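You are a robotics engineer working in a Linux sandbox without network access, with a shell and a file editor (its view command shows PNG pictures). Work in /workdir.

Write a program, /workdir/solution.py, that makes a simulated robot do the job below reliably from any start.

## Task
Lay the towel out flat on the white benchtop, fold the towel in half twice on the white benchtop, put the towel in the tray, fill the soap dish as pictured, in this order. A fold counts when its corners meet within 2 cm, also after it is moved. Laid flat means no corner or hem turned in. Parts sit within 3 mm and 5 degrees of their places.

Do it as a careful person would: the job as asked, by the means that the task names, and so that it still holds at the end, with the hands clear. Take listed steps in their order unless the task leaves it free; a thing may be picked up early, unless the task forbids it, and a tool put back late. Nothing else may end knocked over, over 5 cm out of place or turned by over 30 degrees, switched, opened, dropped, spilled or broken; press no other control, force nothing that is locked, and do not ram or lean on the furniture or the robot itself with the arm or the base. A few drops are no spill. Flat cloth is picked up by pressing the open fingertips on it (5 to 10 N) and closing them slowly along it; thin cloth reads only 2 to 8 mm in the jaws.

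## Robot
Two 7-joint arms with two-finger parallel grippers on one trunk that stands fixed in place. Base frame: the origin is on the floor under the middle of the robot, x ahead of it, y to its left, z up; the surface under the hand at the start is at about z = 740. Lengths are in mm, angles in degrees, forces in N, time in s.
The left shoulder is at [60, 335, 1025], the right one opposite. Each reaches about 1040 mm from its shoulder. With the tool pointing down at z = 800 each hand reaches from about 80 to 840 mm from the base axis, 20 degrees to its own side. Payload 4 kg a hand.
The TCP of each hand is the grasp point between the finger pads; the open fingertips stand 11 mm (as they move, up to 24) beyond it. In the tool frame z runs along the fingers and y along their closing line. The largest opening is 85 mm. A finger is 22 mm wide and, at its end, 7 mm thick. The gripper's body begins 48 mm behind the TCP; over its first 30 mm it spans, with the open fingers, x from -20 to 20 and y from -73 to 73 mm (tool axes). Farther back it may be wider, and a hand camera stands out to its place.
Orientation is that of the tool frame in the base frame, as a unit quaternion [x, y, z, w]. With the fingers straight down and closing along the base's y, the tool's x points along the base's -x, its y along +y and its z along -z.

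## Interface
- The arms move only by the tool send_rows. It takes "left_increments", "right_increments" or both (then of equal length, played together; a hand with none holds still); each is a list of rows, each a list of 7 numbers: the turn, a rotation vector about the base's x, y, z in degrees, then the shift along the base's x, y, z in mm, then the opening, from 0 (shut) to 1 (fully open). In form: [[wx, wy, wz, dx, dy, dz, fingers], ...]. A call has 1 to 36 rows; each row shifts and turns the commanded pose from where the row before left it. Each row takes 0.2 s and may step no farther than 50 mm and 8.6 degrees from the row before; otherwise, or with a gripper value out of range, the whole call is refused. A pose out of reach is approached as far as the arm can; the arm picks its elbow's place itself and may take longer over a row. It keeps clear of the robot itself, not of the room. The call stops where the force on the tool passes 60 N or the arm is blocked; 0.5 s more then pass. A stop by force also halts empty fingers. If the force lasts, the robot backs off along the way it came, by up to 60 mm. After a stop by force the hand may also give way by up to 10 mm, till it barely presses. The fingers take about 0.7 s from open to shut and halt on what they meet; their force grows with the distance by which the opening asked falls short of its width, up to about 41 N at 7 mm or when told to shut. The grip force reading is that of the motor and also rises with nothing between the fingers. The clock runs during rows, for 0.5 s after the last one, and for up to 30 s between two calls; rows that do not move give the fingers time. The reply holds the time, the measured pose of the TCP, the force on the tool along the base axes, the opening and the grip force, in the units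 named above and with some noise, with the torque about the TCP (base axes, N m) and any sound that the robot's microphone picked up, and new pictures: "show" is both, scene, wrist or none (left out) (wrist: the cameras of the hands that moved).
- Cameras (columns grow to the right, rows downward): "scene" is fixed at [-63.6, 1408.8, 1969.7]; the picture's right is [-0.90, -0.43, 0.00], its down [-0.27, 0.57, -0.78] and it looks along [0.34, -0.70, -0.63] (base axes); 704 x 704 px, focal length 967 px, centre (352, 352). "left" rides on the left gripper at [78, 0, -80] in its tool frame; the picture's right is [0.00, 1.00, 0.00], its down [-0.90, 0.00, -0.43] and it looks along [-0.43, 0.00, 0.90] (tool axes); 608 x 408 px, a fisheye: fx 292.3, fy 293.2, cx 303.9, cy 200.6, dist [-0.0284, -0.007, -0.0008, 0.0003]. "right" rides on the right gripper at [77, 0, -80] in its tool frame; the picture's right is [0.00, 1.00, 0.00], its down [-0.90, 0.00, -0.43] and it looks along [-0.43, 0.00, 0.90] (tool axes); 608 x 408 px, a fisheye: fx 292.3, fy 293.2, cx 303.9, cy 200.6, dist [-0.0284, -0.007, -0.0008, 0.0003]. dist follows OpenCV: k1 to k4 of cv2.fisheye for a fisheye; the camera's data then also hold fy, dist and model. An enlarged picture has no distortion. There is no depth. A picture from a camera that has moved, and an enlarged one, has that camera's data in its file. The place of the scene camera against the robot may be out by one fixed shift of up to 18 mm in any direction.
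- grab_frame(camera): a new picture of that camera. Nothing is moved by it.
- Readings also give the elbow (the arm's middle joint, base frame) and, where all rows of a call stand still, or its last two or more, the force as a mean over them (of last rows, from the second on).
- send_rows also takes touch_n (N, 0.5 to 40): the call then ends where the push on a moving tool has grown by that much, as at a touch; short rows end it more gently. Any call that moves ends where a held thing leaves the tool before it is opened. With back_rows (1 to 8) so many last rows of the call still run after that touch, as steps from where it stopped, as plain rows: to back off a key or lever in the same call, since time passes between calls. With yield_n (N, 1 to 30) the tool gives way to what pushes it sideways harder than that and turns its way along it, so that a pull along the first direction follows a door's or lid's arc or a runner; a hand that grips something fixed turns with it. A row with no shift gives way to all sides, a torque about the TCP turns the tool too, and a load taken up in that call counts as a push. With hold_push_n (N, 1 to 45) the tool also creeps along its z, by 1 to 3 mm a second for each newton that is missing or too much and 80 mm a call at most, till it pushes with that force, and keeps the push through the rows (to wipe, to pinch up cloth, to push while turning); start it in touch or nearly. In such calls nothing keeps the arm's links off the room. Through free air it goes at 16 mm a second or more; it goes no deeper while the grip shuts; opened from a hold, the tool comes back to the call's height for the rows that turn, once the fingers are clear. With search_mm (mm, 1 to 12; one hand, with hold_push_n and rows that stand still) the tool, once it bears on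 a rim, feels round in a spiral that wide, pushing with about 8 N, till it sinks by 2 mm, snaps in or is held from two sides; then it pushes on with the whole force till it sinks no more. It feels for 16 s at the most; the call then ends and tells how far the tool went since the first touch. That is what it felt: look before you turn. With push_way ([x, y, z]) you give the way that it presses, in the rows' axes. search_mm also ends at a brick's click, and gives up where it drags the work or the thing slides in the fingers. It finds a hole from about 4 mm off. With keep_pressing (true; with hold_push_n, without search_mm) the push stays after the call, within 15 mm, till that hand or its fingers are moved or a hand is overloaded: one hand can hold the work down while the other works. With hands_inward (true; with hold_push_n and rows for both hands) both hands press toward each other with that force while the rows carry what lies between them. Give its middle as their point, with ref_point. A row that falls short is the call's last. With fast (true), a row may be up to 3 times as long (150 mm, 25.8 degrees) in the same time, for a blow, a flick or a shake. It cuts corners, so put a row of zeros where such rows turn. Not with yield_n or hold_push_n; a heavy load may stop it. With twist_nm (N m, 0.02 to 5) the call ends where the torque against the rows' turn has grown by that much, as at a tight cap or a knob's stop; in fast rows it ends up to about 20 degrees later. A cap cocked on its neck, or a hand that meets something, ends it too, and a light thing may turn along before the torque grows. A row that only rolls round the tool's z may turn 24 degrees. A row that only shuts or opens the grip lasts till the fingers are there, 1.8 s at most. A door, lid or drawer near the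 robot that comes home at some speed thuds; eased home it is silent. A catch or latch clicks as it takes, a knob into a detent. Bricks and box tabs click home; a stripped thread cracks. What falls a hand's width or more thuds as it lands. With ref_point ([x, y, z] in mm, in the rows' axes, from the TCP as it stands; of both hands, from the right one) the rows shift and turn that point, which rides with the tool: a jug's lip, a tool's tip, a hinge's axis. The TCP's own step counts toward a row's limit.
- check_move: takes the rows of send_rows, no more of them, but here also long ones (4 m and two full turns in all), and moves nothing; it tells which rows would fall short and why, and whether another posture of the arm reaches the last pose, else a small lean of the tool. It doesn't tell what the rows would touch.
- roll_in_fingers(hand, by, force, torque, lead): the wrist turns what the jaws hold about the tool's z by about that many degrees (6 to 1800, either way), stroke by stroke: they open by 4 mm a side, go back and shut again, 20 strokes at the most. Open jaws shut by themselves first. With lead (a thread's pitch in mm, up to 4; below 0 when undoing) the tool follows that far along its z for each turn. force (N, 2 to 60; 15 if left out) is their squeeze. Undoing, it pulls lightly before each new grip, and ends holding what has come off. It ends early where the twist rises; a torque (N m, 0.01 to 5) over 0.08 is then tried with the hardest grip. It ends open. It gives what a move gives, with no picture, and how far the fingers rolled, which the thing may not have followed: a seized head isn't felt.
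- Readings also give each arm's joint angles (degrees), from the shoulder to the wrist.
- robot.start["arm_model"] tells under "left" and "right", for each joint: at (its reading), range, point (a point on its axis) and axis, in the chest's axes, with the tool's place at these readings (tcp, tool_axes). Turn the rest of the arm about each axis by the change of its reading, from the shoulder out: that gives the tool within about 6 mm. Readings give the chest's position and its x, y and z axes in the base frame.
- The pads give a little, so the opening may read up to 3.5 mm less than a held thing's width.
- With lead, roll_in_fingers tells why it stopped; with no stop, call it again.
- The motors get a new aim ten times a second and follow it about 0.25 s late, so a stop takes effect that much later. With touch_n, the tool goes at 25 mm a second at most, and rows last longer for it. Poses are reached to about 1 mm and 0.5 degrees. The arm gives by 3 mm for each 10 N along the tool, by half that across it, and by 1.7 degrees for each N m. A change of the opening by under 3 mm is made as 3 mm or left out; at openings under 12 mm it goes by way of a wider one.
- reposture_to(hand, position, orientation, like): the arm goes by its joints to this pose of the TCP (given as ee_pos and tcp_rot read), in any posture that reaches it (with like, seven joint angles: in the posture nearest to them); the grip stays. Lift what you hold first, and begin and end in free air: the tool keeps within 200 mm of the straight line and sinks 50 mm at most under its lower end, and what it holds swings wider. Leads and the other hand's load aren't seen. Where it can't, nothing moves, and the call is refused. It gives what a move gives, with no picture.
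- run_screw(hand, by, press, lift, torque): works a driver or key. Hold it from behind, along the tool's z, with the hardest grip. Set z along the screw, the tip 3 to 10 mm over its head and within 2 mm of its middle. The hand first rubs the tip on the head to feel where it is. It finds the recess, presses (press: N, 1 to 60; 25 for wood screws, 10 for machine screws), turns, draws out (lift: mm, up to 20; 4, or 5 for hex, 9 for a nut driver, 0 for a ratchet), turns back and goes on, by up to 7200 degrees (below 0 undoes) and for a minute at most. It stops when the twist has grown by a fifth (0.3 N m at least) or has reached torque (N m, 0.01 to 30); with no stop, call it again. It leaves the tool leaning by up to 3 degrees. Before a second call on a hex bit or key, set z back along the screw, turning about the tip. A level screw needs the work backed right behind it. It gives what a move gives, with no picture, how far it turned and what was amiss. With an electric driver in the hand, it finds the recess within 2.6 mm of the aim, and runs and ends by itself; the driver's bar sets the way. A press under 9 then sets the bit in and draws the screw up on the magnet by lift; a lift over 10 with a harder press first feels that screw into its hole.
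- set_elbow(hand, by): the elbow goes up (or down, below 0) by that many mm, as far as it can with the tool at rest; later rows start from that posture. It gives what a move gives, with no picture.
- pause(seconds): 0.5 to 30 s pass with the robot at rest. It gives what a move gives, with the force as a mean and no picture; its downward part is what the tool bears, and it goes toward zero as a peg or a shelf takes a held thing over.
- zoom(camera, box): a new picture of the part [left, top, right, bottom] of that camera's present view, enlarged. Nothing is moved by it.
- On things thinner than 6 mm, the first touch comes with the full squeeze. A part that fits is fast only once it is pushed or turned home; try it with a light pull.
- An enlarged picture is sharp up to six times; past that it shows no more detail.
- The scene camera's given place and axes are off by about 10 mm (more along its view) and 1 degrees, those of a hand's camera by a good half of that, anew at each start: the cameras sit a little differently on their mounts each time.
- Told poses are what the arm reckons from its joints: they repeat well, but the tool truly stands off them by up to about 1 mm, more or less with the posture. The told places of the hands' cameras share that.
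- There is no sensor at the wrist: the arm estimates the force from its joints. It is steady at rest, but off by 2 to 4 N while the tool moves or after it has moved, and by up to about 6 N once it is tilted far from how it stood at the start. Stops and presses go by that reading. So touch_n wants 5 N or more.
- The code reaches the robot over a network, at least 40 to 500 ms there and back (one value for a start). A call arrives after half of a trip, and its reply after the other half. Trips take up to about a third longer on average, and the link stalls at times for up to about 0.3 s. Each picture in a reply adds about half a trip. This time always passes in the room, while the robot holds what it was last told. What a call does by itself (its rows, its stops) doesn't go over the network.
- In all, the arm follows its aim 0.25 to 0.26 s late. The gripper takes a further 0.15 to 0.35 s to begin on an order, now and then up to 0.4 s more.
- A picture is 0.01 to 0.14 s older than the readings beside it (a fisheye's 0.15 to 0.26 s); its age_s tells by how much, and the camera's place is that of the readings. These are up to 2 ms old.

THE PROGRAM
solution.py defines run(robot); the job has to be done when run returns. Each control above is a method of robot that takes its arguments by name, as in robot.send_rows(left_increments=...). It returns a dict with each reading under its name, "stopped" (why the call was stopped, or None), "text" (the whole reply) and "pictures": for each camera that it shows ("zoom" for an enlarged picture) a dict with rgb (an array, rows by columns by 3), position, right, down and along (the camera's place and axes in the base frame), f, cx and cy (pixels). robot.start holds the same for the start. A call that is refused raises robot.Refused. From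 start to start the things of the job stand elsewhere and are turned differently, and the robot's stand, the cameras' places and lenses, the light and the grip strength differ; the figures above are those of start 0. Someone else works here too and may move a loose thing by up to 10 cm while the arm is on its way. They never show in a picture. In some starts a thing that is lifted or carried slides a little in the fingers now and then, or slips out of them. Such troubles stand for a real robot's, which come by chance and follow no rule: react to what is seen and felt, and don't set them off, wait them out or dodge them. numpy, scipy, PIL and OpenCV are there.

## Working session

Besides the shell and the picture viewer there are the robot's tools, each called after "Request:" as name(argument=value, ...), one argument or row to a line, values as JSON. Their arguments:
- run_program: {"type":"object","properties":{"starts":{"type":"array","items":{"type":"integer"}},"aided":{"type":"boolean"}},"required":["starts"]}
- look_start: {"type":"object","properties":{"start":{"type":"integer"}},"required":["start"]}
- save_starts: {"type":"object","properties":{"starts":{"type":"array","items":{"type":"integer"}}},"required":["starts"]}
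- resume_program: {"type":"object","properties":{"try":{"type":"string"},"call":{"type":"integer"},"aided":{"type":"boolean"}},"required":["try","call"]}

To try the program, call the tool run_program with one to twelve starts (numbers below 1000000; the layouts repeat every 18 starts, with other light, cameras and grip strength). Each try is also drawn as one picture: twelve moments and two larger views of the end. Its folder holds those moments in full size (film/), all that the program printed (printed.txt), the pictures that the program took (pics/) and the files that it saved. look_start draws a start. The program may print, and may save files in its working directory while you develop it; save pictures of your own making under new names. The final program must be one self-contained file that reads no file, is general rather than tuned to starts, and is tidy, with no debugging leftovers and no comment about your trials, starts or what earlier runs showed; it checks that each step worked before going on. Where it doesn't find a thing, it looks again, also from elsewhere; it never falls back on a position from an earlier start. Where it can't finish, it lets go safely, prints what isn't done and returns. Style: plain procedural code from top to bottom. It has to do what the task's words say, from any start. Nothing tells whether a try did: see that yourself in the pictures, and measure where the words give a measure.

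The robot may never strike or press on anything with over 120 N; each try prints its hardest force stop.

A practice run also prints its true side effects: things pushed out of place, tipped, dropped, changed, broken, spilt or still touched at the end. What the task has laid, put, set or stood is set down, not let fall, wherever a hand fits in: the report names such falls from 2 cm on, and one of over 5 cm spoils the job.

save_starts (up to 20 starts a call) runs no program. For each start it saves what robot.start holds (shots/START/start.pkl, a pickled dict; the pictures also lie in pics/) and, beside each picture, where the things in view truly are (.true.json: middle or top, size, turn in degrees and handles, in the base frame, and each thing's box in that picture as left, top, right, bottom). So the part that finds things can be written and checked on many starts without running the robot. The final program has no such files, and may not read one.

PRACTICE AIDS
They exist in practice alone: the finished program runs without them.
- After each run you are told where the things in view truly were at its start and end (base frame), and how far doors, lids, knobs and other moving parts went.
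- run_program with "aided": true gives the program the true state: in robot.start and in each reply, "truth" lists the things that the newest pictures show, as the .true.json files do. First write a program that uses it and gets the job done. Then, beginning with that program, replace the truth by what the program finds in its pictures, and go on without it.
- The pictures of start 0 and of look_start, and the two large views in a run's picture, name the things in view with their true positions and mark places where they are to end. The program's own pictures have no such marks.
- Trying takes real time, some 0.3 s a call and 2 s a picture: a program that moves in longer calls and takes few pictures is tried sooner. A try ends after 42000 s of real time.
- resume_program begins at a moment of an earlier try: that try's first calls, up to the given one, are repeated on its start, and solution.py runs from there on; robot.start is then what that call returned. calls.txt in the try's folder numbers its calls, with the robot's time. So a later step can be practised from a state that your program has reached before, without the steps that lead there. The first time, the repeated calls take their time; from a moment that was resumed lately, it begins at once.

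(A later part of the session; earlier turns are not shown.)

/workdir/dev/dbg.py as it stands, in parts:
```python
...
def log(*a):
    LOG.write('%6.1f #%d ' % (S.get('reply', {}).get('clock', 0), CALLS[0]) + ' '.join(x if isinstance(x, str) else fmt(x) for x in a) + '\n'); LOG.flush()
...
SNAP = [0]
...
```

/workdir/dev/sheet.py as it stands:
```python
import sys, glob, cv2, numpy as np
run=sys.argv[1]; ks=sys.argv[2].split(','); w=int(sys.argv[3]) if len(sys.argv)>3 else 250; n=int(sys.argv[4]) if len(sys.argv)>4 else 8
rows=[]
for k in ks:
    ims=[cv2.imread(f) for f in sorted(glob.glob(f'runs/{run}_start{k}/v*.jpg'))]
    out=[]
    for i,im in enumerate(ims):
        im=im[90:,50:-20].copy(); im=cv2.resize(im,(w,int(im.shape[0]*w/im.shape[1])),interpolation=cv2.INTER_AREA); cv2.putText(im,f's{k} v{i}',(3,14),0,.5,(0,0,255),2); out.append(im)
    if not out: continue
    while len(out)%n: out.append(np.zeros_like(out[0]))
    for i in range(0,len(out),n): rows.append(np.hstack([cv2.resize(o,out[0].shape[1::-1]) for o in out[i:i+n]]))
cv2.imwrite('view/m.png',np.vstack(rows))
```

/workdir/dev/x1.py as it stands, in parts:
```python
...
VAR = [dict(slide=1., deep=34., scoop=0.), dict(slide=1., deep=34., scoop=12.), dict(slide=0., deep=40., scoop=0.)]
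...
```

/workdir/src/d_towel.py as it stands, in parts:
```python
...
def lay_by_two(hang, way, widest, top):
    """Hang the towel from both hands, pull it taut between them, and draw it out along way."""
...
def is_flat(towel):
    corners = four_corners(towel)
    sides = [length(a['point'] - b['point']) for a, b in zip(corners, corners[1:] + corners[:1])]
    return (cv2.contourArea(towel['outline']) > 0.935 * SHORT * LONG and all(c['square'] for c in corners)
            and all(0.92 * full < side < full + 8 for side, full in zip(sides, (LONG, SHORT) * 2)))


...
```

Request:
run_program(
  starts=[0,1,2,3,4,5,7,8,9,10,11,15],
  aided=true,
)

```text
start 0: the program ran to its end; ended at 812 s after 339 calls; force stops 0; side effects: none; picture: runs/013_start0/film.png
truly, at the start (base frame, mm): towel middle [573.0, 41.0, 762.0], its own corners [[672.0, 36.0, 743.0], [551.0, -56.0, 743.0], [566.0, -57.0, 761.0], [598.0, 165.0, 743.0]], 28% lying open; white benchtop top [750.0, 60.0, 740.0], turned -90.0 degrees; wash tray top [683.0, 357.0, 746.0], turned -68.0 degrees; soap dish middle [700.0, -226.0, 765.0], turned -168.0 degrees; drain grid middle [556.0, -166.0, 746.0], turned -150.0 degrees; loofah pad middle [593.0, -311.0, 745.0], turned -32.0 degrees; round soap middle [602.0, -409.0, 748.0], turned -165.0 degrees; dish lid middle [429.0, -406.0, 754.0], turned 177.0 degrees; turmeric carton middle [500.0, -615.0, 749.0], turned -82.0 degrees
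truly, at the end (base frame, mm): 
truly, parts that move: gift box left front ear turns from 90 (shut) to 0 (open) degrees: -0 at the start, -0 to -0 on the way, -0 at the end; gift box left side turns from 90 (shut) to 0 (open) degrees: -0 at the start, -0 to -0 on the way, -0 at the end; gift box left back ear turns from 90 (shut) to 0 (open) degrees: 0 at the start, 0 to 0 on the way, 0 at the end; gift box front wall turns from 90 (shut) to 0 (open) degrees: -0 at the start, -0 to -0 on the way, -0 at the end; gift box wall top turns from 90 (shut) to 0 (open) degrees: -0 at the start, -0 to -0 on the way, -0 at the end; gift box left lid wing turns from 90 (shut) to 0 (open) degrees: 0 at the start, 0 to 0 on the way, 0 at the end
GiveUp('the towel does not lie flat')
GiveUp('the grid could not be put in')

start 1: the program ran to its end; ended at 467 s after 240 calls; force stops 0; side effects: none; picture: runs/013_start1/film.png
truly, at the start (base frame, mm): towel middle [638.0, -118.0, 762.0], its own corners [[730.0, -81.0, 743.0], [652.0, -208.0, 743.0], [657.0, -240.0, 783.0], [617.0, 2.0, 743.0]], 29% lying open; white benchtop top [800.0, -90.0, 740.0], turned -90.0 degrees; wash tray top [644.0, 234.0, 746.0], turned -102.0 degrees; soap dish middle [564.0, -445.0, 765.0], turned 85.0 degrees; drain grid middle [585.0, -558.0, 746.0], turned 167.0 degrees; loofah pad middle [475.0, -479.0, 745.0], turned 103.0 degrees; round soap middle [538.0, -302.0, 748.0], turned -24.0 degrees; dish lid middle [702.0, -426.0, 754.0], turned -110.0 degrees; turmeric carton middle [550.0, -765.0, 749.0], turned -82.0 degrees; peel carton middle [650.0, -760.0, 749.0], turned -100.0 degrees; rosewater carton middle [740.0, -765.0, 749.0], turned -86.0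 degrees; tray middle [644.0, 234.0, 754.0], turned -102.0 degrees
truly, at the end (base frame, mm): towel middle [542.0, -163.0, 746.0], its own corners [[604.0, 38.0, 748.0], [611.0, -358.0, 747.0], [603.0, -362.0, 745.0], [595.0, 34.0, 743.0]], 51% lying open; white benchtop top [800.0, -90.0, 740.0], turned -90.0 degrees; soap dish middle [552.0, -416.0, 765.0], turned 85.0 degrees; drain grid middle [551.0, -415.0, 751.0], turned 163.0 degrees; loofah pad middle [552.0, -416.0, 762.0], turned 101.0 degrees; round soap middle [553.0, -415.0, 775.0], turned -25.0 degrees; dish lid middle [552.0, -416.0, 799.0], turned -110.0 degrees; turmeric carton middle [550.0, -765.0, 749.0], turned -82.0 degrees; peel carton middle [650.0, -760.0, 749.0], turned -100.0 degrees
truly, parts that move: gift box left back ear turns from 90 (shut) to 0 (open) degrees: 0 at the start, 0 to 0 on the way, 0 at the end; gift box left side turns from 90 (shut) to 0 (open) degrees: -0 at the start, -0 to -0 on the way, -0 at the end; gift box left front ear turns from 90 (shut) to 0 (open) degrees: -0 at the start, -0 to -0 on the way, -0 at the end; gift box left lid wing turns from 90 (shut) to 0 (open) degrees: 0 at the start, 0 to 0 on the way, 0 at the end; gift box front wall turns from 90 (shut) to 0 (open) degrees: -0 at the start, -0 to -0 on the way, -0 at the end; gift box inner wall turns from 90 (shut) to 0 (open) degrees: 0 at the start, 0 to 0 on the way, 0 at the end; gift box wall top turns from 90 (shut) to 0 (open) degrees: -0 at the start, -0 to -0 on the way, -0 at the end
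FLAT 6
Mishap('the left hand did not get there: out of reach')
FILLED

start 2: the program ran to its end; ended at 417 s after 240 calls; force stops 0; side effects: none; picture: runs/013_start2/film.png
truly, at the start (base frame, mm): towel middle [572.0, -6.0, 761.0], its own corners [[667.0, 21.0, 743.0], [579.0, -104.0, 743.0], [599.0, -100.0, 763.0], [563.0, 114.0, 743.0]], 28% lying open; white benchtop top [700.0, -40.0, 740.0], turned -90.0 degrees; wash tray top [537.0, 276.0, 746.0], turned -67.0 degrees; soap dish middle [557.0, -476.0, 765.0], turned -8.0 degrees; drain grid middle [571.0, -345.0, 746.0], turned -15.0 degrees; loofah pad middle [706.0, -421.0, 745.0], turned 107.0 degrees; round soap middle [469.0, -370.0, 748.0], turned -76.0 degrees; dish lid middle [672.0, -212.0, 754.0], turned -82.0 degrees; tray middle [537.0, 276.0, 754.0], turned -67.0 degrees; peel carton middle [550.0, -710.0, 749.0], turned -100.0 degrees; turmeric carton middle [450.0, -715.0, 749.0], turned -82.0 degrees; rosewater carton middle [640.0, -715.0, 749.0], turned -86.0 degrees; soap leaflet middle [928.0, -286.0, 873.0], turned -92.0 degrees
truly, at the end (base frame, mm): towel middle [497.0, -136.0, 750.0], its own corners [[570.0, 17.0, 761.0], [579.0, -282.0, 743.0], [538.0, -325.0, 743.0], [528.0, 45.0, 743.0]], 41% lying open; white benchtop top [700.0, -40.0, 740.0], turned -90.0 degrees; wash tray top [537.0, 276.0, 746.0], turned -67.0 degrees; soap dish middle [557.0, -476.0, 765.0], turned -8.0 degrees; drain grid middle [557.0, -475.0, 751.0], turned -18.0 degrees; loofah pad middle [557.0, -476.0, 762.0], turned 106.0 degrees; round soap middle [557.0, -476.0, 775.0], turned -77.0 degrees; dish lid middle [558.0, -475.0, 799.0], turned -82.0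 degrees; peel carton middle [550.0, -710.0, 749.0], turned -100.0 degrees; turmeric carton middle [450.0, -715.0, 749.0], turned -82.0 degrees; rosewater carton middle [640.0, -715.0, 749.0], turned -86.0 degrees; soap leaflet middle [928.0, -286.0, 873.0], turned -92.0 degrees; gift box left side middle [540.0, -844.0, 741.0], turned to -0.0 degrees (shut 90.0, open 0.0)
truly, parts that move: gift box left front ear turns from 90 (shut) to 0 (open) degrees: -0 at the start, -0 to -0 on the way, -0 at the end; gift box left back ear turns from 90 (shut) to 0 (open) degrees: 0 at the start, 0 to 0 on the way, 0 at the end; gift box left lid wing turns from 90 (shut) to 0 (open) degrees: 0 at the start, 0 to 0 on the way, 0 at the end; gift box left side turns from 90 (shut) to 0 (open) degrees: -0 at the start, -0 to -0 on the way, -0 at the end; gift box back wall turns from 90 (shut) to 0 (open) degrees: -0 at the start, -0 to -0 on the way, -0 at the end; gift box inner wall turns from 90 (shut) to 0 (open) degrees: 0 at the start, 0 to 0 on the way, 0 at the end; gift box wall top turns from 90 (shut) to 0 (open) degrees: -0 at the start, -0 to -0 on the way, -0 at the end; gift box front wall turns from 90 (shut) to 0 (open) degrees: -0 at the start, -0 to -0 on the way, -0 at the end
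FLAT 5
Mishap('the left hand did not get there: stopped in row 4 (left hand): the held thing left the tool; the commanded pose is now the measured one')
FILLED

start 3: the program ran to its end; ended at 635 s after 310 calls; force stops 0; side effects: none; picture: runs/013_start3/film.png
truly, at the start (base frame, mm): towel middle [570.0, 2.0, 762.0], its own corners [[670.0, 7.0, 743.0], [555.0, -94.0, 743.0], [570.0, -96.0, 765.0], [581.0, 116.0, 776.0]], 27% lying open; white benchtop top [750.0, -40.0, 740.0], turned -90.0 degrees; wash tray top [676.0, 229.0, 746.0], turned -82.0 degrees; soap dish middle [560.0, -292.0, 765.0], turned -167.0 degrees; drain grid middle [466.0, -234.0, 746.0], turned 11.0 degrees; loofah pad middle [623.0, -460.0, 745.0], turned -80.0 degrees; round soap middle [726.0, -305.0, 748.0], turned 103.0 degrees; dish lid middle [454.0, -419.0, 754.0], turned -148.0 degrees; turmeric carton middle [500.0, -715.0, 749.0], turned -82.0 degrees; tray middle [676.0, 229.0, 754.0], turned -82.0 degrees; peel carton middle [600.0, -710.0, 749.0], turned -100.0 degrees
truly, at the end (base frame, mm): towel middle [480.0, -171.0, 752.0], its own corners [[442.0, 71.0, 743.0], [547.0, -292.0, 743.0], [460.0, -391.0, 743.0], [394.0, -156.0, 745.0]], 37% lying open; white benchtop top [750.0, -40.0, 740.0], turned -90.0 degrees; wash tray top [676.0, 229.0, 746.0], turned -82.0 degrees; soap dish middle [532.0, -522.0, 765.0], turned -167.0 degrees; drain grid middle [531.0, -522.0, 751.0], turned 12.0 degrees; loofah pad middle [532.0, -522.0, 762.0], turned -79.0 degrees; round soap middle [530.0, -523.0, 775.0], turned 102.0 degrees; dish lid middle [533.0, -521.0, 799.0], turned -147.0 degrees; turmeric carton middle [500.0, -715.0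, 749.0], turned -82.0 degrees; peel carton middle [600.0, -710.0, 749.0], turned -100.0 degrees; rosewater carton middle [690.0, -715.0, 749.0], turned -86.0 degrees; gift box left front ear middle [490.0, -845.0, 741.0], turned to -0.0 degrees (shut 90.0, open 0.0); gift box left side middle [590.0, -844.0, 741.0], turned to -0.0 degrees (shut 90.0, open 0.0); gift box left back ear middle [688.0, -845.0, 741.0], turned to 0.0 degrees (shut 90.0, open 0.0)
truly, parts that move: gift box left front ear turns from 90 (shut) to 0 (open) degrees: -0 at the start, -0 to -0 on the way, -0 at the end; gift box left side turns from 90 (shut) to 0 (open) degrees: -0 at the start, -0 to -0 on the way, -0 at the end; gift box left back ear turns from 90 (shut) to 0 (open) degrees: 0 at the start, 0 to 0 on the way, 0 at the end; gift box left lid wing turns from 90 (shut) to 0 (open) degrees: 0 at the start, 0 to 0 on the way, 0 at the end; gift box inner wall turns from 90 (shut) to 0 (open) degrees: 0 at the start, 0 to 0 on the way, 0 at the end; gift box wall top turns from 90 (shut) to 0 (open) degrees: -0 at the start, -0 to -0 on the way, -0 at the end; gift box front wall turns from 90 (shut) to 0 (open) degrees: -0 at the start, -0 to -0 on the way, -0 at the end
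GiveUp('the towel does not lie flat')
FILLED

start 4: the program ran to its end; ended at 710 s after 306 calls; force stops 0; side effects: none; picture: runs/013_start4/film.png
truly, at the start (base frame, mm): towel middle [469.0, 37.0, 762.0], its own corners [[564.0, 60.0, 743.0], [471.0, -60.0, 743.0], [497.0, -56.0, 761.0], [462.0, 155.0, 743.0]], 27% lying open; white benchtop top [650.0, 10.0, 740.0], turned -90.0 degrees; wash tray top [570.0, 315.0, 746.0], turned -97.0 degrees; soap dish middle [462.0, -431.0, 765.0], turned -179.0 degrees; drain grid middle [423.0, -299.0, 746.0], turned -110.0 degrees; loofah pad middle [412.0, -194.0, 745.0], turned -118.0 degrees; round soap middle [337.0, -400.0, 748.0], turned -180.0 degrees; dish lid middle [516.0, -206.0, 754.0], turned -80.0 degrees; peel carton middle [500.0, -660.0, 749.0], turned -100.0 degrees; rosewater carton middle [590.0, -665.0, 749.0], turned -86.0 degrees; turmeric carton middle [400.0, -665.0, 749.0], turned -82.0 degrees; soap leaflet middle [764.0, -229.0, 873.0], turned -107.0 degrees; tray middle [570.0, 315.0, 754.0], turned -97.0 degrees
truly, at the end (base frame, mm): towel middle [451.0, -81.0, 743.0], its own corners [[308.0, 116.0, 743.0], [319.0, -277.0, 758.0], [601.0, -267.0, 743.0], [596.0, 114.0, 744.0]], 98% lying open; white benchtop top [650.0, 10.0, 740.0], turned -90.0 degrees; wash tray top [570.0, 315.0, 746.0], turned -97.0 degrees; soap dish middle [461.0, -430.0, 765.0], turned -179.0 degrees; drain grid middle [461.0, -430.0, 751.0], turned -108.0 degrees; loofah pad middle [461.0, -431.0, 762.0], turned -121.0 degrees; round soap middle [460.0, -431.0, 775.0], turned -180.0 degrees; dish lid middle [462.0, -430.0, 799.0], turned -79.0 degrees; turmeric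 carton middle [400.0, -665.0, 749.0], turned -82.0 degrees; peel carton middle [500.0, -660.0, 749.0], turned -100.0 degrees; rosewater carton middle [590.0, -665.0, 749.0], turned -86.0 degrees; gift box left front ear middle [390.0, -795.0, 741.0], turned to -0.0 degrees (shut 90.0, open 0.0); gift box left side middle [490.0, -794.0, 741.0], turned to -0.0 degrees (shut 90.0, open 0.0); soap leaflet middle [764.0, -229.0, 873.0], turned -107.0 degrees; gift box left back ear middle [588.0, -795.0, 741.0], turned to 0.0 degrees (shut 90.0, open 0.0)
truly, parts that move: gift box left front ear turns from 90 (shut) to 0 (open) degrees: -0 at the start, -0 to -0 on the way, -0 at the end; gift box left side turns from 90 (shut) to 0 (open) degrees: -0 at the start, -0 to -0 on the way, -0 at the end; gift box left back ear turns from 90 (shut) to 0 (open) degrees: 0 at the start, 0 to 0 on the way, 0 at the end; gift box left lid wing turns from 90 (shut) to 0 (open) degrees: 0 at the start, 0 to 0 on the way, 0 at the end; gift box front wall turns from 90 (shut) to 0 (open) degrees: -0 at the start, -0 to -0 on the way, -0 at the end; gift box inner wall turns from 90 (shut) to 0 (open) degrees: 0 at the start, 0 to 0 on the way, 0 at the end; gift box wall top turns from 90 (shut) to 0 (open) degrees: -0 at the start, -0 to -0 on the way, -0 at the end
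GiveUp('the towel does not lie flat')
FILLED

start 5: the program ran to its end; ended at 551 s after 285 calls; force stops 0; side effects: none; picture: runs/013_start5/film.png
truly, at the start (base frame, mm): towel middle [444.0, 3.0, 761.0], its own corners [[529.0, 51.0, 743.0], [480.0, -93.0, 743.0], [486.0, -85.0, 765.0], [405.0, 118.0, 743.0]], 28% lying open; white benchtop top [600.0, -40.0, 740.0], turned -90.0 degrees; wash tray top [413.0, 274.0, 746.0], turned -105.0 degrees; soap dish middle [549.0, -282.0, 765.0], turned 89.0 degrees; drain grid middle [359.0, -417.0, 746.0], turned 43.0 degrees; loofah pad middle [379.0, -518.0, 745.0], turned 179.0 degrees; round soap middle [430.0, -201.0, 748.0], turned -87.0 degrees; dish lid middle [588.0, -427.0, 754.0], turned 133.0 degrees; tray middle [413.0, 274.0, 754.0], turned -105.0 degrees; soap leaflet middle [785.0, -239.0, 873.0], turned -83.0 degrees; rosewater carton middle [540.0, -715.0, 749.0], turned -86.0 degrees; peel carton middle [450.0, -710.0, 749.0], turned -100.0 degrees
truly, at the end (base frame, mm): towel middle [453.0, -127.0, 747.0], its own corners [[512.0, 72.0, 743.0], [521.0, -324.0, 743.0], [528.0, -322.0, 748.0], [518.0, 74.0, 750.0]], 51% lying open; white benchtop top [600.0, -40.0, 740.0], turned -90.0 degrees; wash tray top [413.0, 274.0, 746.0], turned -105.0 degrees; soap dish middle [478.0, -504.0, 765.0], turned 92.0 degrees; drain grid middle [478.0, -504.0, 751.0], turned 41.0 degrees; loofah pad middle [478.0, -504.0, 762.0], turned 178.0 degrees; round soap middle [478.0, -504.0, 775.0], turned -87.0 degrees; dish lid middle [478.0, -505.0, 799.0], turned 133.0 degrees; peel carton middle [450.0, -710.0, 749.0], turned -100.0 degrees; rosewater carton middle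 [540.0, -715.0, 749.0], turned -86.0 degrees; turmeric carton middle [350.0, -715.0, 749.0], turned -82.0 degrees; soap leaflet middle [785.0, -239.0, 873.0], turned -83.0 degrees; cooler shelf middle [495.0, 755.0, 756.0], turned -90.0 degrees; shelf rest middle [495.0, 755.0, 746.0], turned -90.0 degrees; funnel middle [450.0, 835.0, 755.0], turned -90.0 degrees; gift box left side middle [440.0, -844.0, 741.0], turned to -0.0 degrees (shut 90.0, open 0.0)
truly, parts that move: gift box left side turns from 90 (shut) to 0 (open) degrees: -0 at the start, -0 to -0 on the way, -0 at the end; gift box left back ear turns from 90 (shut) to 0 (open) degrees: 0 at the start, 0 to 0 on the way, 0 at the end; gift box left lid wing turns from 90 (shut) to 0 (open) degrees: 0 at the start, 0 to 0 on the way, 0 at the end; gift box left front ear turns from 90 (shut) to 0 (open) degrees: -0 at the start, -0 to -0 on the way, -0 at the end
FLAT 10
Mishap('the left hand did not get there: out of reach')
FILLED

start 7: the program ran to its end; ended at 611 s after 329 calls; force stops 0; side effects: none; picture: runs/013_start7/film.png
truly, at the start (base frame, mm): towel middle [538.0, 117.0, 762.0], its own corners [[626.0, 158.0, 743.0], [564.0, 17.0, 743.0], [577.0, 29.0, 763.0], [507.0, 236.0, 743.0]], 28% lying open; white benchtop top [750.0, 60.0, 740.0], turned -90.0 degrees; wash tray top [700.0, 394.0, 746.0], turned -80.0 degrees; soap dish middle [433.0, -331.0, 765.0], turned -60.0 degrees; drain grid middle [525.0, -172.0, 746.0], turned 33.0 degrees; loofah pad middle [432.0, -90.0, 745.0], turned -179.0 degrees; round soap middle [586.0, -292.0, 748.0], turned -96.0 degrees; dish lid middle [808.0, -345.0, 754.0], turned 30.0 degrees; turmeric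 carton middle [500.0, -615.0, 749.0], turned -82.0 degrees; peel carton middle [600.0, -610.0, 749.0], turned -100.0 degrees; rosewater carton middle [690.0, -615.0, 749.0], turned -86.0 degrees
truly, at the end (base frame, mm): towel middle [686.0, 370.0, 758.0], its own corners [[784.0, 315.0, 762.0], [774.0, 301.0, 750.0], [794.0, 310.0, 750.0], [796.0, 330.0, 752.0]], 28% lying open; white benchtop top [750.0, 60.0, 740.0], turned -90.0 degrees; wash tray top [692.0, 392.0, 746.0], turned -80.0 degrees; soap dish middle [433.0, -336.0, 765.0], turned -61.0 degrees; drain grid middle [433.0, -336.0, 751.0], turned 29.0 degrees; loofah pad middle [433.0, -333.0, 762.0], turned -178.0 degrees; round soap middle [433.0, -335.0, 775.0], turned -100.0 degrees; dish lid middle [808.0, -345.0, 754.0], turned 30.0 degrees
truly, parts that move: gift box left front ear turns from 90 (shut) to 0 (open) degrees: -0 at the start, -0 to -0 on the way, -0 at the end; gift box left side turns from 90 (shut) to 0 (open) degrees: -0 at the start, -0 to -0 on the way, -0 at the end; gift box left back ear turns from 90 (shut) to 0 (open) degrees: 0 at the start, 0 to 0 on the way, 0 at the end; gift box left lid wing turns from 90 (shut) to 0 (open) degrees: 0 at the start, 0 to 0 on the way, 0 at the end; gift box back wall turns from 90 (shut) to 0 (open) degrees: -0 at the start, -0 to -0 on the way, -0 at the end; gift box front wall turns from 90 (shut) to 0 (open) degrees: -0 at the start, -0 to -0 on the way, -0 at the end
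FLAT 6
GiveUp('the lid could not be put in')

start 8: the program ran to its end; ended at 345 s after 189 calls; force stops 0; side effects: none; picture: runs/013_start8/film.png
truly, at the start (base frame, mm): towel middle [627.0, 94.0, 761.0], its own corners [[710.0, 154.0, 743.0], [662.0, 17.0, 743.0], [656.0, -52.0, 781.0], [583.0, 203.0, 743.0]], 32% lying open; white benchtop top [750.0, 60.0, 740.0], turned -90.0 degrees; wash tray top [628.0, 330.0, 746.0], turned -97.0 degrees; soap dish middle [550.0, -206.0, 765.0], turned -164.0 degrees; drain grid middle [468.0, -414.0, 746.0], turned 75.0 degrees; loofah pad middle [721.0, -208.0, 745.0], turned 13.0 degrees; round soap middle [518.0, -315.0, 748.0], turned 60.0 degrees; dish lid middle [656.0, -348.0, 754.0], turned -44.0 degrees; tray middle [628.0, 330.0, 754.0], turned -97.0 degrees; turmeric carton middle [500.0, -615.0, 749.0], turned -82.0 degrees
truly, at the end (base frame, mm): towel middle [509.0, -59.0, 746.0], its own corners [[578.0, 137.0, 747.0], [576.0, -259.0, 748.0], [568.0, -259.0, 743.0], [569.0, 139.0, 743.0]], 50% lying open; white benchtop top [750.0, 60.0, 740.0], turned -90.0 degrees; wash tray top [628.0, 330.0, 746.0], turned -97.0 degrees; soap dish middle [563.0, -424.0, 765.0], turned -164.0 degrees; drain grid middle [564.0, -424.0, 751.0], turned 73.0 degrees; loofah pad middle [420.0, -361.0, 745.0], turned 11.0 degrees; round soap middle [611.0, -361.0, 748.0], turned 60.0 degrees; dish lid middle [667.0, -425.0, 754.0], turned -44.0 degrees; soap leaflet middle [890.0, -127.0, 873.0], turned -90.0 degrees
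truly, parts that move: gift box left front ear turns from 90 (shut) to 0 (open) degrees: -0 at the start, -0 to -0 on the way, -0 at the end; gift box left side turns from 90 (shut) to 0 (open) degrees: -0 at the start, -0 to -0 on the way, -0 at the end; gift box left back ear turns from 90 (shut) to 0 (open) degrees: 0 at the start, 0 to 0 on the way, 0 at the end; gift box left lid wing turns from 90 (shut) to 0 (open) degrees: 0 at the start, 0 to 0 on the way, 0 at the end; gift box wall top turns from 90 (shut) to 0 (open) degrees: -0 at the start, -0 to -0 on the way, -0 at the end; gift box front wall turns from 90 (shut) to 0 (open) degrees: -0 at the start, -0 to -0 on the way, -0 at the end
FLAT 4
Mishap('the left hand did not get there: out of reach')
GiveUp('not found: lid')

start 9: the program ran to its end; ended at 657 s after 361 calls; force stops 0; side effects: none; picture: runs/013_start9/film.png
truly, at the start (base frame, mm): towel middle [532.0, 142.0, 761.0], its own corners [[627.0, 171.0, 743.0], [537.0, 48.0, 743.0], [541.0, 39.0, 777.0], [523.0, 261.0, 743.0]], 28% lying open; white benchtop top [750.0, 110.0, 740.0], turned -90.0 degrees; wash tray top [634.0, 455.0, 746.0], turned -117.0 degrees; soap dish middle [430.0, -136.0, 765.0], turned 78.0 degrees; drain grid middle [479.0, -2.0, 746.0], turned 132.0 degrees; loofah pad middle [734.0, -177.0, 745.0], turned -62.0 degrees; round soap middle [481.0, -236.0, 748.0], turned 29.0 degrees; dish lid middle [599.0, -231.0, 754.0], turned 110.0 degrees
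truly, at the end (base frame, mm): towel middle [607.0, 427.0, 760.0], its own corners [[697.0, 470.0, 749.0], [733.0, 487.0, 749.0], [716.0, 351.0, 759.0], [708.0, 359.0, 751.0]], 32% lying open; white benchtop top [750.0, 110.0, 740.0], turned -90.0 degrees; wash tray top [631.0, 456.0, 746.0], turned -117.0 degrees; soap dish middle [431.0, -136.0, 765.0], turned 77.0 degrees; drain grid middle [431.0, -136.0, 751.0], turned 130.0 degrees; loofah pad middle [431.0, -136.0, 762.0], turned -57.0 degrees; round soap middle [430.0, -136.0, 775.0], turned 31.0 degrees; dish lid middle [432.0, -136.0, 799.0], turned 110.0 degrees
truly, parts that move: gift box left front ear turns from 90 (shut) to 0 (open) degrees: -0 at the start, -0 to -0 on the way, -0 at the end; gift box left side turns from 90 (shut) to 0 (open) degrees: -0 at the start, -0 to -0 on the way, -0 at the end; gift box left back ear turns from 90 (shut) to 0 (open) degrees: 0 at the start, 0 to 0 on the way, 0 at the end; gift box inner wall turns from 90 (shut) to 0 (open) degrees: 0 at the start, 0 to 0 on the way, 0 at the end; gift box wall top turns from 90 (shut) to 0 (open) degrees: -0 at the start, -0 to -0 on the way, -0 at the end; gift box left lid wing turns from 90 (shut) to 0 (open) degrees: 0 at the start, 0 to 0 on the way, 0 at the end; gift box front wall turns from 90 (shut) to 0 (open) degrees: -0 at the start, -0 to -0 on the way, -0 at the end
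FLAT 5
FILLED

start 10: the program ran to its end; ended at 432 s after 247 calls; force stops 0; side effects: none; picture: runs/013_start10/film.png
truly, at the start (base frame, mm): towel middle [585.0, 63.0, 761.0], its own corners [[670.0, 107.0, 743.0], [614.0, -34.0, 743.0], [626.0, -21.0, 761.0], [547.0, 180.0, 743.0]], 28% lying open; white benchtop top [700.0, 60.0, 740.0], turned -90.0 degrees; wash tray top [538.0, 322.0, 746.0], turned -91.0 degrees; soap dish middle [629.0, -161.0, 765.0], turned -116.0 degrees; drain grid middle [469.0, -232.0, 746.0], turned 113.0 degrees; loofah pad middle [572.0, -299.0, 745.0], turned 134.0 degrees; round soap middle [486.0, -338.0, 748.0], turned -64.0 degrees; dish lid middle [412.0, -87.0, 754.0], turned -180.0 degrees; tray middle [538.0, 322.0, 754.0], turned -91.0 degrees
truly, at the end (base frame, mm): towel middle [506.0, -53.0, 746.0], its own corners [[573.0, 145.0, 749.0], [574.0, -250.0, 748.0], [565.0, -249.0, 743.0], [563.0, 147.0, 743.0]], 51% lying open; white benchtop top [700.0, 60.0, 740.0], turned -90.0 degrees; wash tray top [539.0, 326.0, 746.0], turned -92.0 degrees; soap dish middle [628.0, -420.0, 765.0], turned -115.0 degrees; drain grid middle [629.0, -421.0, 751.0], turned 114.0 degrees; loofah pad middle [629.0, -421.0, 762.0], turned 134.0 degrees; round soap middle [629.0, -422.0, 775.0], turned -63.0 degrees; dish lid middle [629.0, -421.0, 799.0], turned -180.0 degrees; peel carton middle [550.0, -610.0, 749.0], turned -100.0 degrees; rosewater carton middle [640.0, -615.0, 749.0], turned -86.0 degrees; turmeric carton middle [450.0, -615.0, 749.0], turned -82.0 degrees; soap leaflet middle [907.0, -204.0, 873.0], turned -102.0 degrees; gift box left side middle [540.0, -744.0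, 741.0], turned to -0.0 degrees (shut 90.0, open 0.0); gift box left back ear middle [638.0, -745.0, 741.0], turned to 0.0 degrees (shut 90.0, open 0.0); gift box left front ear middle [440.0, -744.0, 741.0], turned to -0.0 degrees (shut 90.0, open 0.0); gift box left lid wing middle [735.0, -755.0, 741.0], turned to 0.0 degrees (shut 90.0, open 0.0)
truly, parts that move: gift box left front ear turns from 90 (shut) to 0 (open) degrees: -0 at the start, -0 to -0 on the way, -0 at the end; gift box left side turns from 90 (shut) to 0 (open) degrees: -0 at the start, -0 to -0 on the way, -0 at the end; gift box left back ear turns from 90 (shut) to 0 (open) degrees: 0 at the start, 0 to 0 on the way, 0 at the end; gift box left lid wing turns from 90 (shut) to 0 (open) degrees: 0 at the start, 0 to 0 on the way, 0 at the end; gift box front wall turns from 90 (shut) to 0 (open) degrees: -0 at the start, -0 to -0 on the way, -0 at the end; gift box inner wall turns from 90 (shut) to 0 (open) degrees: 0 at the start, 0 to 0 on the way, 0 at the end; gift box wall top turns from 90 (shut) to 0 (open) degrees: -0 at the start, -0 to -0 on the way, -0 at the end
FLAT 6
Mishap('the left hand did not get there: out of reach')
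FILLED

start 11: the program ran to its end; ended at 666 s after 317 calls; force stops 0; side effects: none; picture: runs/013_start11/film.png
truly, at the start (base frame, mm): towel middle [555.0, 72.0, 761.0], its own corners [[643.0, 117.0, 743.0], [581.0, -25.0, 743.0], [592.0, -16.0, 764.0], [519.0, 190.0, 743.0]], 28% lying open; white benchtop top [700.0, 60.0, 740.0], turned -90.0 degrees; wash tray top [580.0, 362.0, 746.0], turned -74.0 degrees; soap dish middle [647.0, -149.0, 765.0], turned -49.0 degrees; drain grid middle [446.0, -382.0, 746.0], turned 83.0 degrees; loofah pad middle [646.0, -265.0, 745.0], turned -111.0 degrees; round soap middle [506.0, -307.0, 748.0], turned 96.0 degrees; dish lid middle [531.0, -204.0, 754.0], turned -37.0 degrees; tray middle [580.0, 362.0, 754.0], turned -74.0 degrees
truly, at the end (base frame, mm): towel middle [579.0, 345.0, 758.0], its own corners [[694.0, 311.0, 752.0], [694.0, 318.0, 758.0], [680.0, 294.0, 756.0], [682.0, 307.0, 749.0]], 28% lying open; white benchtop top [700.0, 60.0, 740.0], turned -90.0 degrees; wash tray top [580.0, 362.0, 746.0], turned -74.0 degrees; soap dish middle [646.0, -150.0, 765.0], turned -50.0 degrees; drain grid middle [647.0, -150.0, 751.0], turned 83.0 degrees; loofah pad middle [646.0, -151.0, 762.0], turned -110.0 degrees; round soap middle [649.0, -151.0, 775.0], turned 95.0 degrees; dish lid middle [647.0, -150.0, 799.0], turned -37.0 degrees; soap leaflet middle [852.0, -96.0, 873.0], turned -99.0 degrees
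truly, parts that move: gift box left front ear turns from 90 (shut) to 0 (open) degrees: -0 at the start, -0 to -0 on the way, -0 at the end; gift box left side turns from 90 (shut) to 0 (open) degrees: -0 at the start, -0 to -0 on the way, -0 at the end; gift box left back ear turns from 90 (shut) to 0 (open) degrees: 0 at the start, 0 to 0 on the way, 0 at the end; gift box left lid wing turns from 90 (shut) to 0 (open) degrees: 0 at the start, 0 to 0 on the way, 0 at the end; gift box front wall turns from 90 (shut) to 0 (open) degrees: -0 at the start, -0 to -0 on the way, -0 at the end; gift box inner wall turns from 90 (shut) to 0 (open) degrees: 0 at the start, 0 to 0 on the way, 0 at the end; gift box wall top turns from 90 (shut) to 0 (open) degrees: -0 at the start, -0 to -0 on the way, -0 at the end
FLAT 5
FILLED

start 15: the program ran to its end; ended at 417 s after 220 calls; force stops 0; side effects: none; picture: runs/013_start15/film.png
truly, at the start (base frame, mm): towel middle [554.0, 134.0, 761.0], its own corners [[653.0, 124.0, 743.0], [526.0, 45.0, 743.0], [516.0, 17.0, 783.0], [592.0, 250.0, 744.0]], 29% lying open; white benchtop top [700.0, 110.0, 740.0], turned -90.0 degrees; wash tray top [516.0, 447.0, 746.0], turned -73.0 degrees; soap dish middle [429.0, -36.0, 765.0], turned -179.0 degrees; drain grid middle [559.0, -90.0, 746.0], turned -152.0 degrees; loofah pad middle [473.0, -346.0, 745.0], turned 175.0 degrees; round soap middle [388.0, -227.0, 748.0], turned 175.0 degrees; dish lid middle [573.0, -288.0, 754.0], turned 75.0 degrees; tray middle [516.0, 447.0, 754.0], turned -73.0 degrees
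truly, at the end (base frame, mm): towel middle [507.0, 41.0, 746.0], its own corners [[574.0, 236.0, 748.0], [574.0, -158.0, 748.0], [568.0, -156.0, 743.0], [566.0, 241.0, 743.0]], 51% lying open; white benchtop top [700.0, 110.0, 740.0], turned -90.0 degrees; wash tray top [516.0, 447.0, 746.0], turned -73.0 degrees; soap dish middle [379.0, -369.0, 765.0], turned -179.0 degrees; drain grid middle [379.0, -370.0, 751.0], turned -152.0 degrees; loofah pad middle [380.0, -372.0, 762.0], turned 173.0 degrees; round soap middle [380.0, -369.0, 775.0], turned 173.0 degrees; dish lid middle [380.0, -370.0, 799.0], turned 75.0 degrees; turmeric carton middle [450.0, -565.0, 749.0], turned -82.0 degrees; peel carton middle [550.0, -560.0, 749.0], turned -100.0 degrees; gift box left front ear middle [440.0, -695.0, 741.0], turned to -0.0 degrees (shut 90.0, open 0.0); tray middle [516.0, 447.0, 754.0], turned -73.0 degrees; rosewater carton middle [640.0, -565.0, 749.0], turned -86.0 degrees; gift box left side middle [540.0, -694.0, 741.0], turned to -0.0 degrees (shut 90.0, open 0.0)
truly, parts that move: gift box left front ear turns from 90 (shut) to 0 (open) degrees: -0 at the start, -0 to -0 on the way, -0 at the end; gift box left side turns from 90 (shut) to 0 (open) degrees: -0 at the start, -0 to -0 on the way, -0 at the end; gift box left back ear turns from 90 (shut) to 0 (open) degrees: 0 at the start, 0 to 0 on the way, 0 at the end; gift box front wall turns from 90 (shut) to 0 (open) degrees: -0 at the start, -0 to -0 on the way, -0 at the end; gift box left lid wing turns from 90 (shut) to 0 (open) degrees: 0 at the start, 0 to 0 on the way, 0 at the end; gift box inner wall turns from 90 (shut) to 0 (open) degrees: 0 at the start, 0 to 0 on the way, 0 at the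 end; gift box wall top turns from 90 (shut) to 0 (open) degrees: -0 at the start, -0 to -0 on the way, -0 at the end
FLAT 4
Mishap('the left hand did not get there: out of reach')
FILLED
```

```bash
cd /workdir; for k in 1 5 8 10 15 2; do echo s$k; sed -n '/fold_lengthwise/,$p' runs/013_start$k/log.txt | grep -m1 -B3 "!!" | cut -c1-330; done
```

```text
s1
 315.2 #117 carry_crease  -> None L(610,25.4,174) w3.2 F(0,0,-1) R(604,-329,176) w4.8 F(0,0,-2)
 316.6 #119 SNAP 2 carry_crease ((628,37.0,799),(627,-359,796),(621,-364,796),(608,30.0,799)) 0.13
 316.6 #119 carry_crease  -> None L(635,16.7,191) w3.2 F(0,0,-2) R(635,-338,192) w4.8 F(-1,0,-2)
 323.5 #120 !! carry_crease Mishap('the left hand did not get there: out of reach') L(474,17.0,27.1) w2.4 F(-1,0,-2) R(477,-338,31.1) w4.8 F(0,0,-2) (84.2,49.5,39.5,122,-43.3,-6.7,71.8) (-1.90,35.0,0.60,145,3.1,-31.8,89.2)
s5
 434.0 #169 carry_crease  -> None L(404,48.3,176) w3.5 F(0,0,-2) R(414,-306,178) w4.3 F(-1,0,-1)
 435.9 #171 SNAP 2 carry_crease ((506,68.0,801),(522,-326,799),(532,-325,798),(528,71.0,799)) 0.11
 435.9 #171 carry_crease  -> None L(532,47.4,193) w3.5 F(1,0,0) R(532,-306,193) w4.3 F(-1,0,0)
 439.3 #172 !! carry_crease Mishap('the left hand did not get there: out of reach') L(427,48.7,77.1) w3.5 F(0,0,0) R(431,-306,80.4) w4.1 F(0,1,0) (45.4,31.8,-14.8,126,88.1,34.9,-48.0) (4.9,19.2,-2.00,145,-22.2,-10.6,106)
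s8
 275.5 #118 carry_crease  -> None L(559,115,176) w3.6 F(0,0,1) R(564,-236,176) w4.0 F(1,0,0)
 276.9 #120 SNAP 2 carry_crease ((598,133,796),(605,-258,799),(585,-258,800),(585,134,798)) 0.15
 276.9 #120 carry_crease  -> None L(603,117,192) w3.6 F(0,-1,0) R(603,-234,194) w4.0 F(0,-1,0)
 282.7 #121 !! carry_crease Mishap('the left hand did not get there: out of reach') L(442,116,25.2) w3.6 F(1,-1,0) R(445,-235,30.8) w3.6 F(2,1,1) (48.9,41.8,-3.1,139,128,41.2,-89.1) (36.7,33.6,19.8,145,1.70,-24.1,66.5)
s10
 315.8 #135 carry_crease  -> None L(508,129,177) w4.2 F(2,0,-1) R(511,-224,177) w4.2 F(1,0,0)
 317.1 #137 SNAP 2 carry_crease ((610,140,798),(602,-247,800),(578,-247,800),(581,144,800)) 0.14
 317.1 #137 carry_crease  -> None L(603,126,192) w4.2 F(0,0,0) R(603,-224,193) w4.2 F(0,0,-1)
 324.6 #138 !! carry_crease Mishap('the left hand did not get there: out of reach') L(442,127,26.7) w3.4 F(3,0,0) R(444,-225,29.6) w4.2 F(0,1,0) (15.3,55.7,-49.6,140,117,73.8,-67.3) (1.60,40.5,-33.7,145,130,45.0,-63.9)
s15
 244.1 #91 carry_crease  -> None L(516,225,175) w4.0 F(0,0,0) R(518,-131,178) w4.4 F(0,0,1)
 246.1 #93 SNAP 2 carry_crease ((613,233,798),(611,-156,799),(586,-151,800),(603,240,798)) 0.12
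 246.1 #93 carry_crease  -> None L(603,220,193) w4.0 F(0,0,0) R(604,-135,193) w4.4 F(0,0,0)
 253.6 #94 !! carry_crease Mishap('the left hand did not get there: out of reach') L(444,220,30.0) w4.0 F(0,0,2) R(441,-134,26.8) w3.6 F(0,-3,2) (55.9,39.0,41.8,145,27.8,-26.5,34.7) (5.9,67.8,-66.0,141,116,90.3,-58.7)
s2
 306.2 #129 pinch ({left:((446,-130),180,36.0,(0.00,0.00)) right:((554,-130),180,36.0,(0.00,0.00))},20,{left:(-28.0,0.00) right:(9.0,-0.00)}) -> None L(448,-131,8.8) w4.8 F(-1,0,7) R(555,-129,6.5) w4.4 F(0,0,6)
 306.2 #130 SNAP 5 pinch ((555,51.0,770),(566,-311,743),(538,-325,743),(528,45.0,743)) 0.46
 306.2 #131 STOP stopped in row 4 (left hand): the held thing left the tool; the commanded pose is now the measured one
 307.5 #131 !! carry_crease Mishap('the left hand did not get there: stopped in row 4 (left hand): the held thing left the tool; the commanded pose is now the measured one') L(447,-129,59.9) w0.0 F(-2,0,0) R(555,-129,57.6) w4.4 F(0,0,-1) (55.5,46.0,-12.9,91.1,54.3,44.1,-104) (11.8,50.7,-15.9,73.3,9.1,65.8,-27.3)
```

```bash
cd /workdir; cat > dev/corn.py <<'E'
import sys,re,glob,numpy as np
# per stage: pinch widths, and corners relative to their mean in the frame (along draw, across), top layer first
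for f in sorted(glob.glob(f'runs/{sys.argv[1]}_start*/log.txt'),key=lambda f:int(re.findall(r'start(\d+)',f)[0])):
    L=open(f).read().split('\n'); out=[]; stage=None
    for l in L:
        m=re.search(r'> (fold_lengthwise|fold_across|put_in_tray)',l)
        if m: stage=m.group(1); out.append('\n   '+stage[-6:])
        if re.search(r'#\d+ VAR',l): out.append(l[l.index('VAR'):])
        if stage and re.search(r'#\d+ pinch ',l): out.append('w'+'/'.join(w for w in re.findall(r' w([\d.]+) ',l) if float(w)<60))
        if stage and '!!' in l: out.append(l[l.index('!!'):][:70]); stage=None
        m=re.search(r'(SNAP \d+ pinch|VIEW \d+ size (\S+) gap (\S+) true) (\(\(.*?\)\)) ([\d.]+)',l)
        if m and stage and m.group(2):
            C=np.array(eval(m.group(4))); D=np.linalg.norm(C[:,None,:2]-C[None,:,:2],axis=2)
            if stage=='fold_lengthwise':
                P=[sorted(C[s*(C[:,1]-C[:,1].mean())>0].tolist(),key=lambda c:-c[2]) for s in (1,-1)]
                out.append('%s %s'%([(np.array(p[0])-p[1])[:2].astype(int).tolist() for p in P if len(p)==2],m.group(2)))
            else:
                C=C[np.argsort(-C[:,2])]; out.append('max%d %s gap%s %s'%(D.max(),m.group(2),m.group(3),' '.join('%d,%d,z%d'%(*(c[:2]-C[:,:2].mean(0)),c[2]-740) for c in C)))
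            stage=None
    if out: print('s'+re.findall(r'start(\d+)',f)[0],' '.join(out))
E
python dev/corn.py 013
```

```text
s1 
   thwise w3.2/7.2 !! carry_crease Mishap('the left hand did not get there: out of reach'
s2 
   thwise w8.8/8.0 [[23, 15], [27, 9]] (153,418) 
   across w4.8/4.4 !! carry_crease Mishap('the left hand did not get there: stopped in ro
s5 
   thwise w3.5/4.3 !! carry_crease Mishap('the left hand did not get there: out of reach'
s7 
   thwise w4.1/4.3 [[7, -2], [2, 1]] (161,401) 
   across w8.1/8.1 VAR 0 max31 (160,212) gap9.7 8,-2,z12 9,5,z5 -19,-5,z3 2,2,z3 
   n_tray w6.8/5.9 VAR 1 max43 (173,213) gap18.6 6,4,z15 11,11,z8 -24,-12,z3 7,-2,z3 
   n_tray w7.6/8.9 max36 (185,228) gap31.3 -3,1,z22 9,16,z12 -13,-13,z10 7,-4,z10
s8 
   thwise w3.6/4.0 !! carry_crease Mishap('the left hand did not get there: out of reach'
s9 
   thwise w14.5/11.2 [[-1, 6], [4, 4]] (159,401) 
   across w4.1/7.1 VAR 1 max117 (192,249) gap46.2 -17,54,z8 27,-52,z8 -26,51,z3 15,-52,z3 
   n_tray w8.3/7.7 VAR 2 max123 (201,230) gap48.5 24,-59,z9 -36,47,z3 -6,60,z3 19,-49,z3 
   n_tray w6.5/8.8 max137 (193,257) gap47.6 2,-65,z19 -5,-57,z11 19,70,z9 -16,53,z9
s10 
   thwise w4.2/4.2 !! carry_crease Mishap('the left hand did not get there: out of reach'
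s11 
   thwise w3.6/4.0 [[7, -2], [3, -1]] (160,400) 
   across w7.6/8.4 VAR 2 max25 (157,212) gap8.8 6,-4,z11 7,1,z7 2,5,z3 -17,-2,z3 
   n_tray w9.2/10.8 VAR 0 max29 (162,217) gap15.4 -3,-11,z10 11,4,z8 8,5,z3 -17,2,z3 
   n_tray w8.0/10.0 max27 (178,221) gap19.9 6,10,z18 -7,-13,z16 6,3,z12 -5,0,z9
s15 
   thwise w4.0/4.4 !! carry_crease Mishap('the left hand did not get there: out of reach'
```

```bash
cd /workdir; python dev/sheet.py 013 2,9,7,11 190 9; cp view/m.png view/m2.png; python dev/sheet.py 013 0,3,4,5 190 9;  cat > dev/flat.sh <<'E'
for k in $2; do echo -n "s$k "; sed '/fold_lengthwise/,$d' runs/$1_start$k/log.txt | grep -E "VIEW|> (spread|untangle|draw_out|put_towel)|!!|is_flat|lay_by_two" | sed -E 's/^ *([0-9.]+) #[0-9]+ //; s/VIEW /v/; s/size.*gap ([0-9.]+) true.*\)\) ([01]\.[0-9]+) .*/\2/; s/> (spread|untangle|draw_out|put_towel_down).*/\1/; s/is_flat.*-> (\w+).*/\1/; s/lay_by_two.*-> ([0-9]+) .* (w[0-9.]+) .* (w[0-9.]+) .*/[\1 \2 \3]/; s/\) L\(.*//; s/Mishap\(.the //' | grep -v -E "False|lay_flat|untangle" | cut -c1-70 | tr '\n' ';'; echo; done
E
sh dev/flat.sh 013 "0 1 2 3 4 5 7 8 9 10 11 15"
```

```text
s0 v0 0.28;draw_out;v1 0.27;draw_out;v2 0.42;draw_out;v3 0.49;[467 w4.0 w6.8];v4 0.33;v5 0.36;draw_out;v6 0.46;!! pinch right hand does not hold the towel';put_towel_down;v7 0.30;draw_out;v8 0.43;[469 w4.8 w4.0];v9 0.52;spread;[302 w4.4 w4.4];v10 0.50;draw_out;v11 0.44;[468 w5.6 w4.0];v12 0.54;spread;[310 w4.0 w2.8];put_towel_down;!! insert_part grid did not go into the dish';!! insert_part grid did not go into the dish';!! insert_part grid is not in the fingers';!! insert_part grid did not go into the dish';!! insert_part grid did not go into the dish';!! insert_part grid did not go into the dish';
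s1 v0 0.29;draw_out;v1 0.36;[427 w6.4 w5.2];v2 0.46;spread;[333 w4.4 w4.0];v3 0.92;spread;[330 w3.6 w3.6];v4 0.94;spread;[325 w4.4 w7.6];v5 0.98;True;
s2 v0 0.28;draw_out;v1 0.43;[444 w6.8 w6.0];v2 0.52;spread;[313 w2.8 w4.8];v3 0.95;spread;[320 w4.0 w7.6];v4 0.98;True;
s3 v0 0.27;draw_out;v1 0.18;draw_out;!! carry left hand did not get there: stopped in row 3 (left hand): th;put_towel_down;v2 0.20;draw_out;v3 0.33;draw_out;v4 0.32;draw_out;v5 0.35;!! pinch right hand does not hold the towel';put_towel_down;v6 0.23;draw_out;v7 0.29;draw_out;v8 0.39;draw_out;v9 0.37;[369 w8.5 w2.7];v10 0.47;spread;[316 w7.1 w3.7];v11 0.84;draw_out;v12 0.39;[394 w5.1 w6.5];v13 0.37;put_towel_down;
s4 !! pick_part loofah is not in the fingers';v0 0.27;draw_out;v1 0.37;[424 w6.4 w4.0];v2 0.51;spread;!! carry right hand does not hold the towel';put_towel_down;v3 0.28;draw_out;!! carry left hand does not hold the towel';put_towel_down;v4 0.16;draw_out;v5 0.33;draw_out;v6 0.40;draw_out;v7 0.28;[313 w4.4 w2.8];v8 0.91;spread;[354 w4.4 w4.4];v9 0.54;draw_out;v10 0.35;[468 w4.8 w4.8];v11 0.44;spread;[322 w4.4 w3.2];put_towel_down;
s5 !! pick_part dish is not in the fingers';v0 0.28;draw_out;v1 0.50;[468 w6.5 w3.2];v2 0.48;spread;lay_by_two (286,(1.00,0.00),355,440) -> 96.9 L(535,-81.0,12.3) w4.9 F(;v3 0.69;draw_out;v4 0.52;[467 w4.3 w6.5];v5 0.56;spread;!! carry left hand did not get there: out of reach';put_towel_down;v6 0.31;draw_out;v7 0.34;[411 w8.4 w3.5];v8 0.48;spread;[350 w2.7 w7.6];v9 0.98;True;
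s7 v0 0.28;draw_out;v1 0.28;draw_out;v2 0.40;draw_out;v3 0.35;[468 w4.1 w6.5];v4 0.58;spread;[320 w2.7 w3.2];v5 0.96;True;
s8 !! pick_part loofah is not in the fingers';!! pick_part loofah is not in the fingers';v0 0.32;draw_out;v1 0.52;[447 w6.5 w3.2];v2 0.51;spread;[308 w4.0 w4.0];v3 0.97;True;
s9 !! pick_part loofah is not in the fingers';!! pick_part loofah is not in the fingers';v0 0.29;draw_out;v1 0.34;[420 w6.5 w7.1];v2 0.50;spread;[326 w2.7 w4.8];v3 0.96;spread;[314 w3.6 w3.6];v4 0.98;True;
s10 v0 0.28;draw_out;v1 0.45;[471 w5.7 w6.1];v2 0.34;spread;[314 w4.2 w3.4];v3 0.96;spread;[326 w4.2 w3.0];v4 0.97;spread;[332 w5.3 w3.0];v5 0.98;True;
s11 v0 0.28;draw_out;v1 0.31;draw_out;v2 0.44;[390 w4.8 w4.4];v3 0.75;spread;[325 w4.0 w8.4];v4 1.00;True;
s15 v0 0.29;draw_out;v1 0.34;[446 w6.4 w4.0];v2 0.51;spread;[321 w6.4 w3.2];v3 0.98;True;
```

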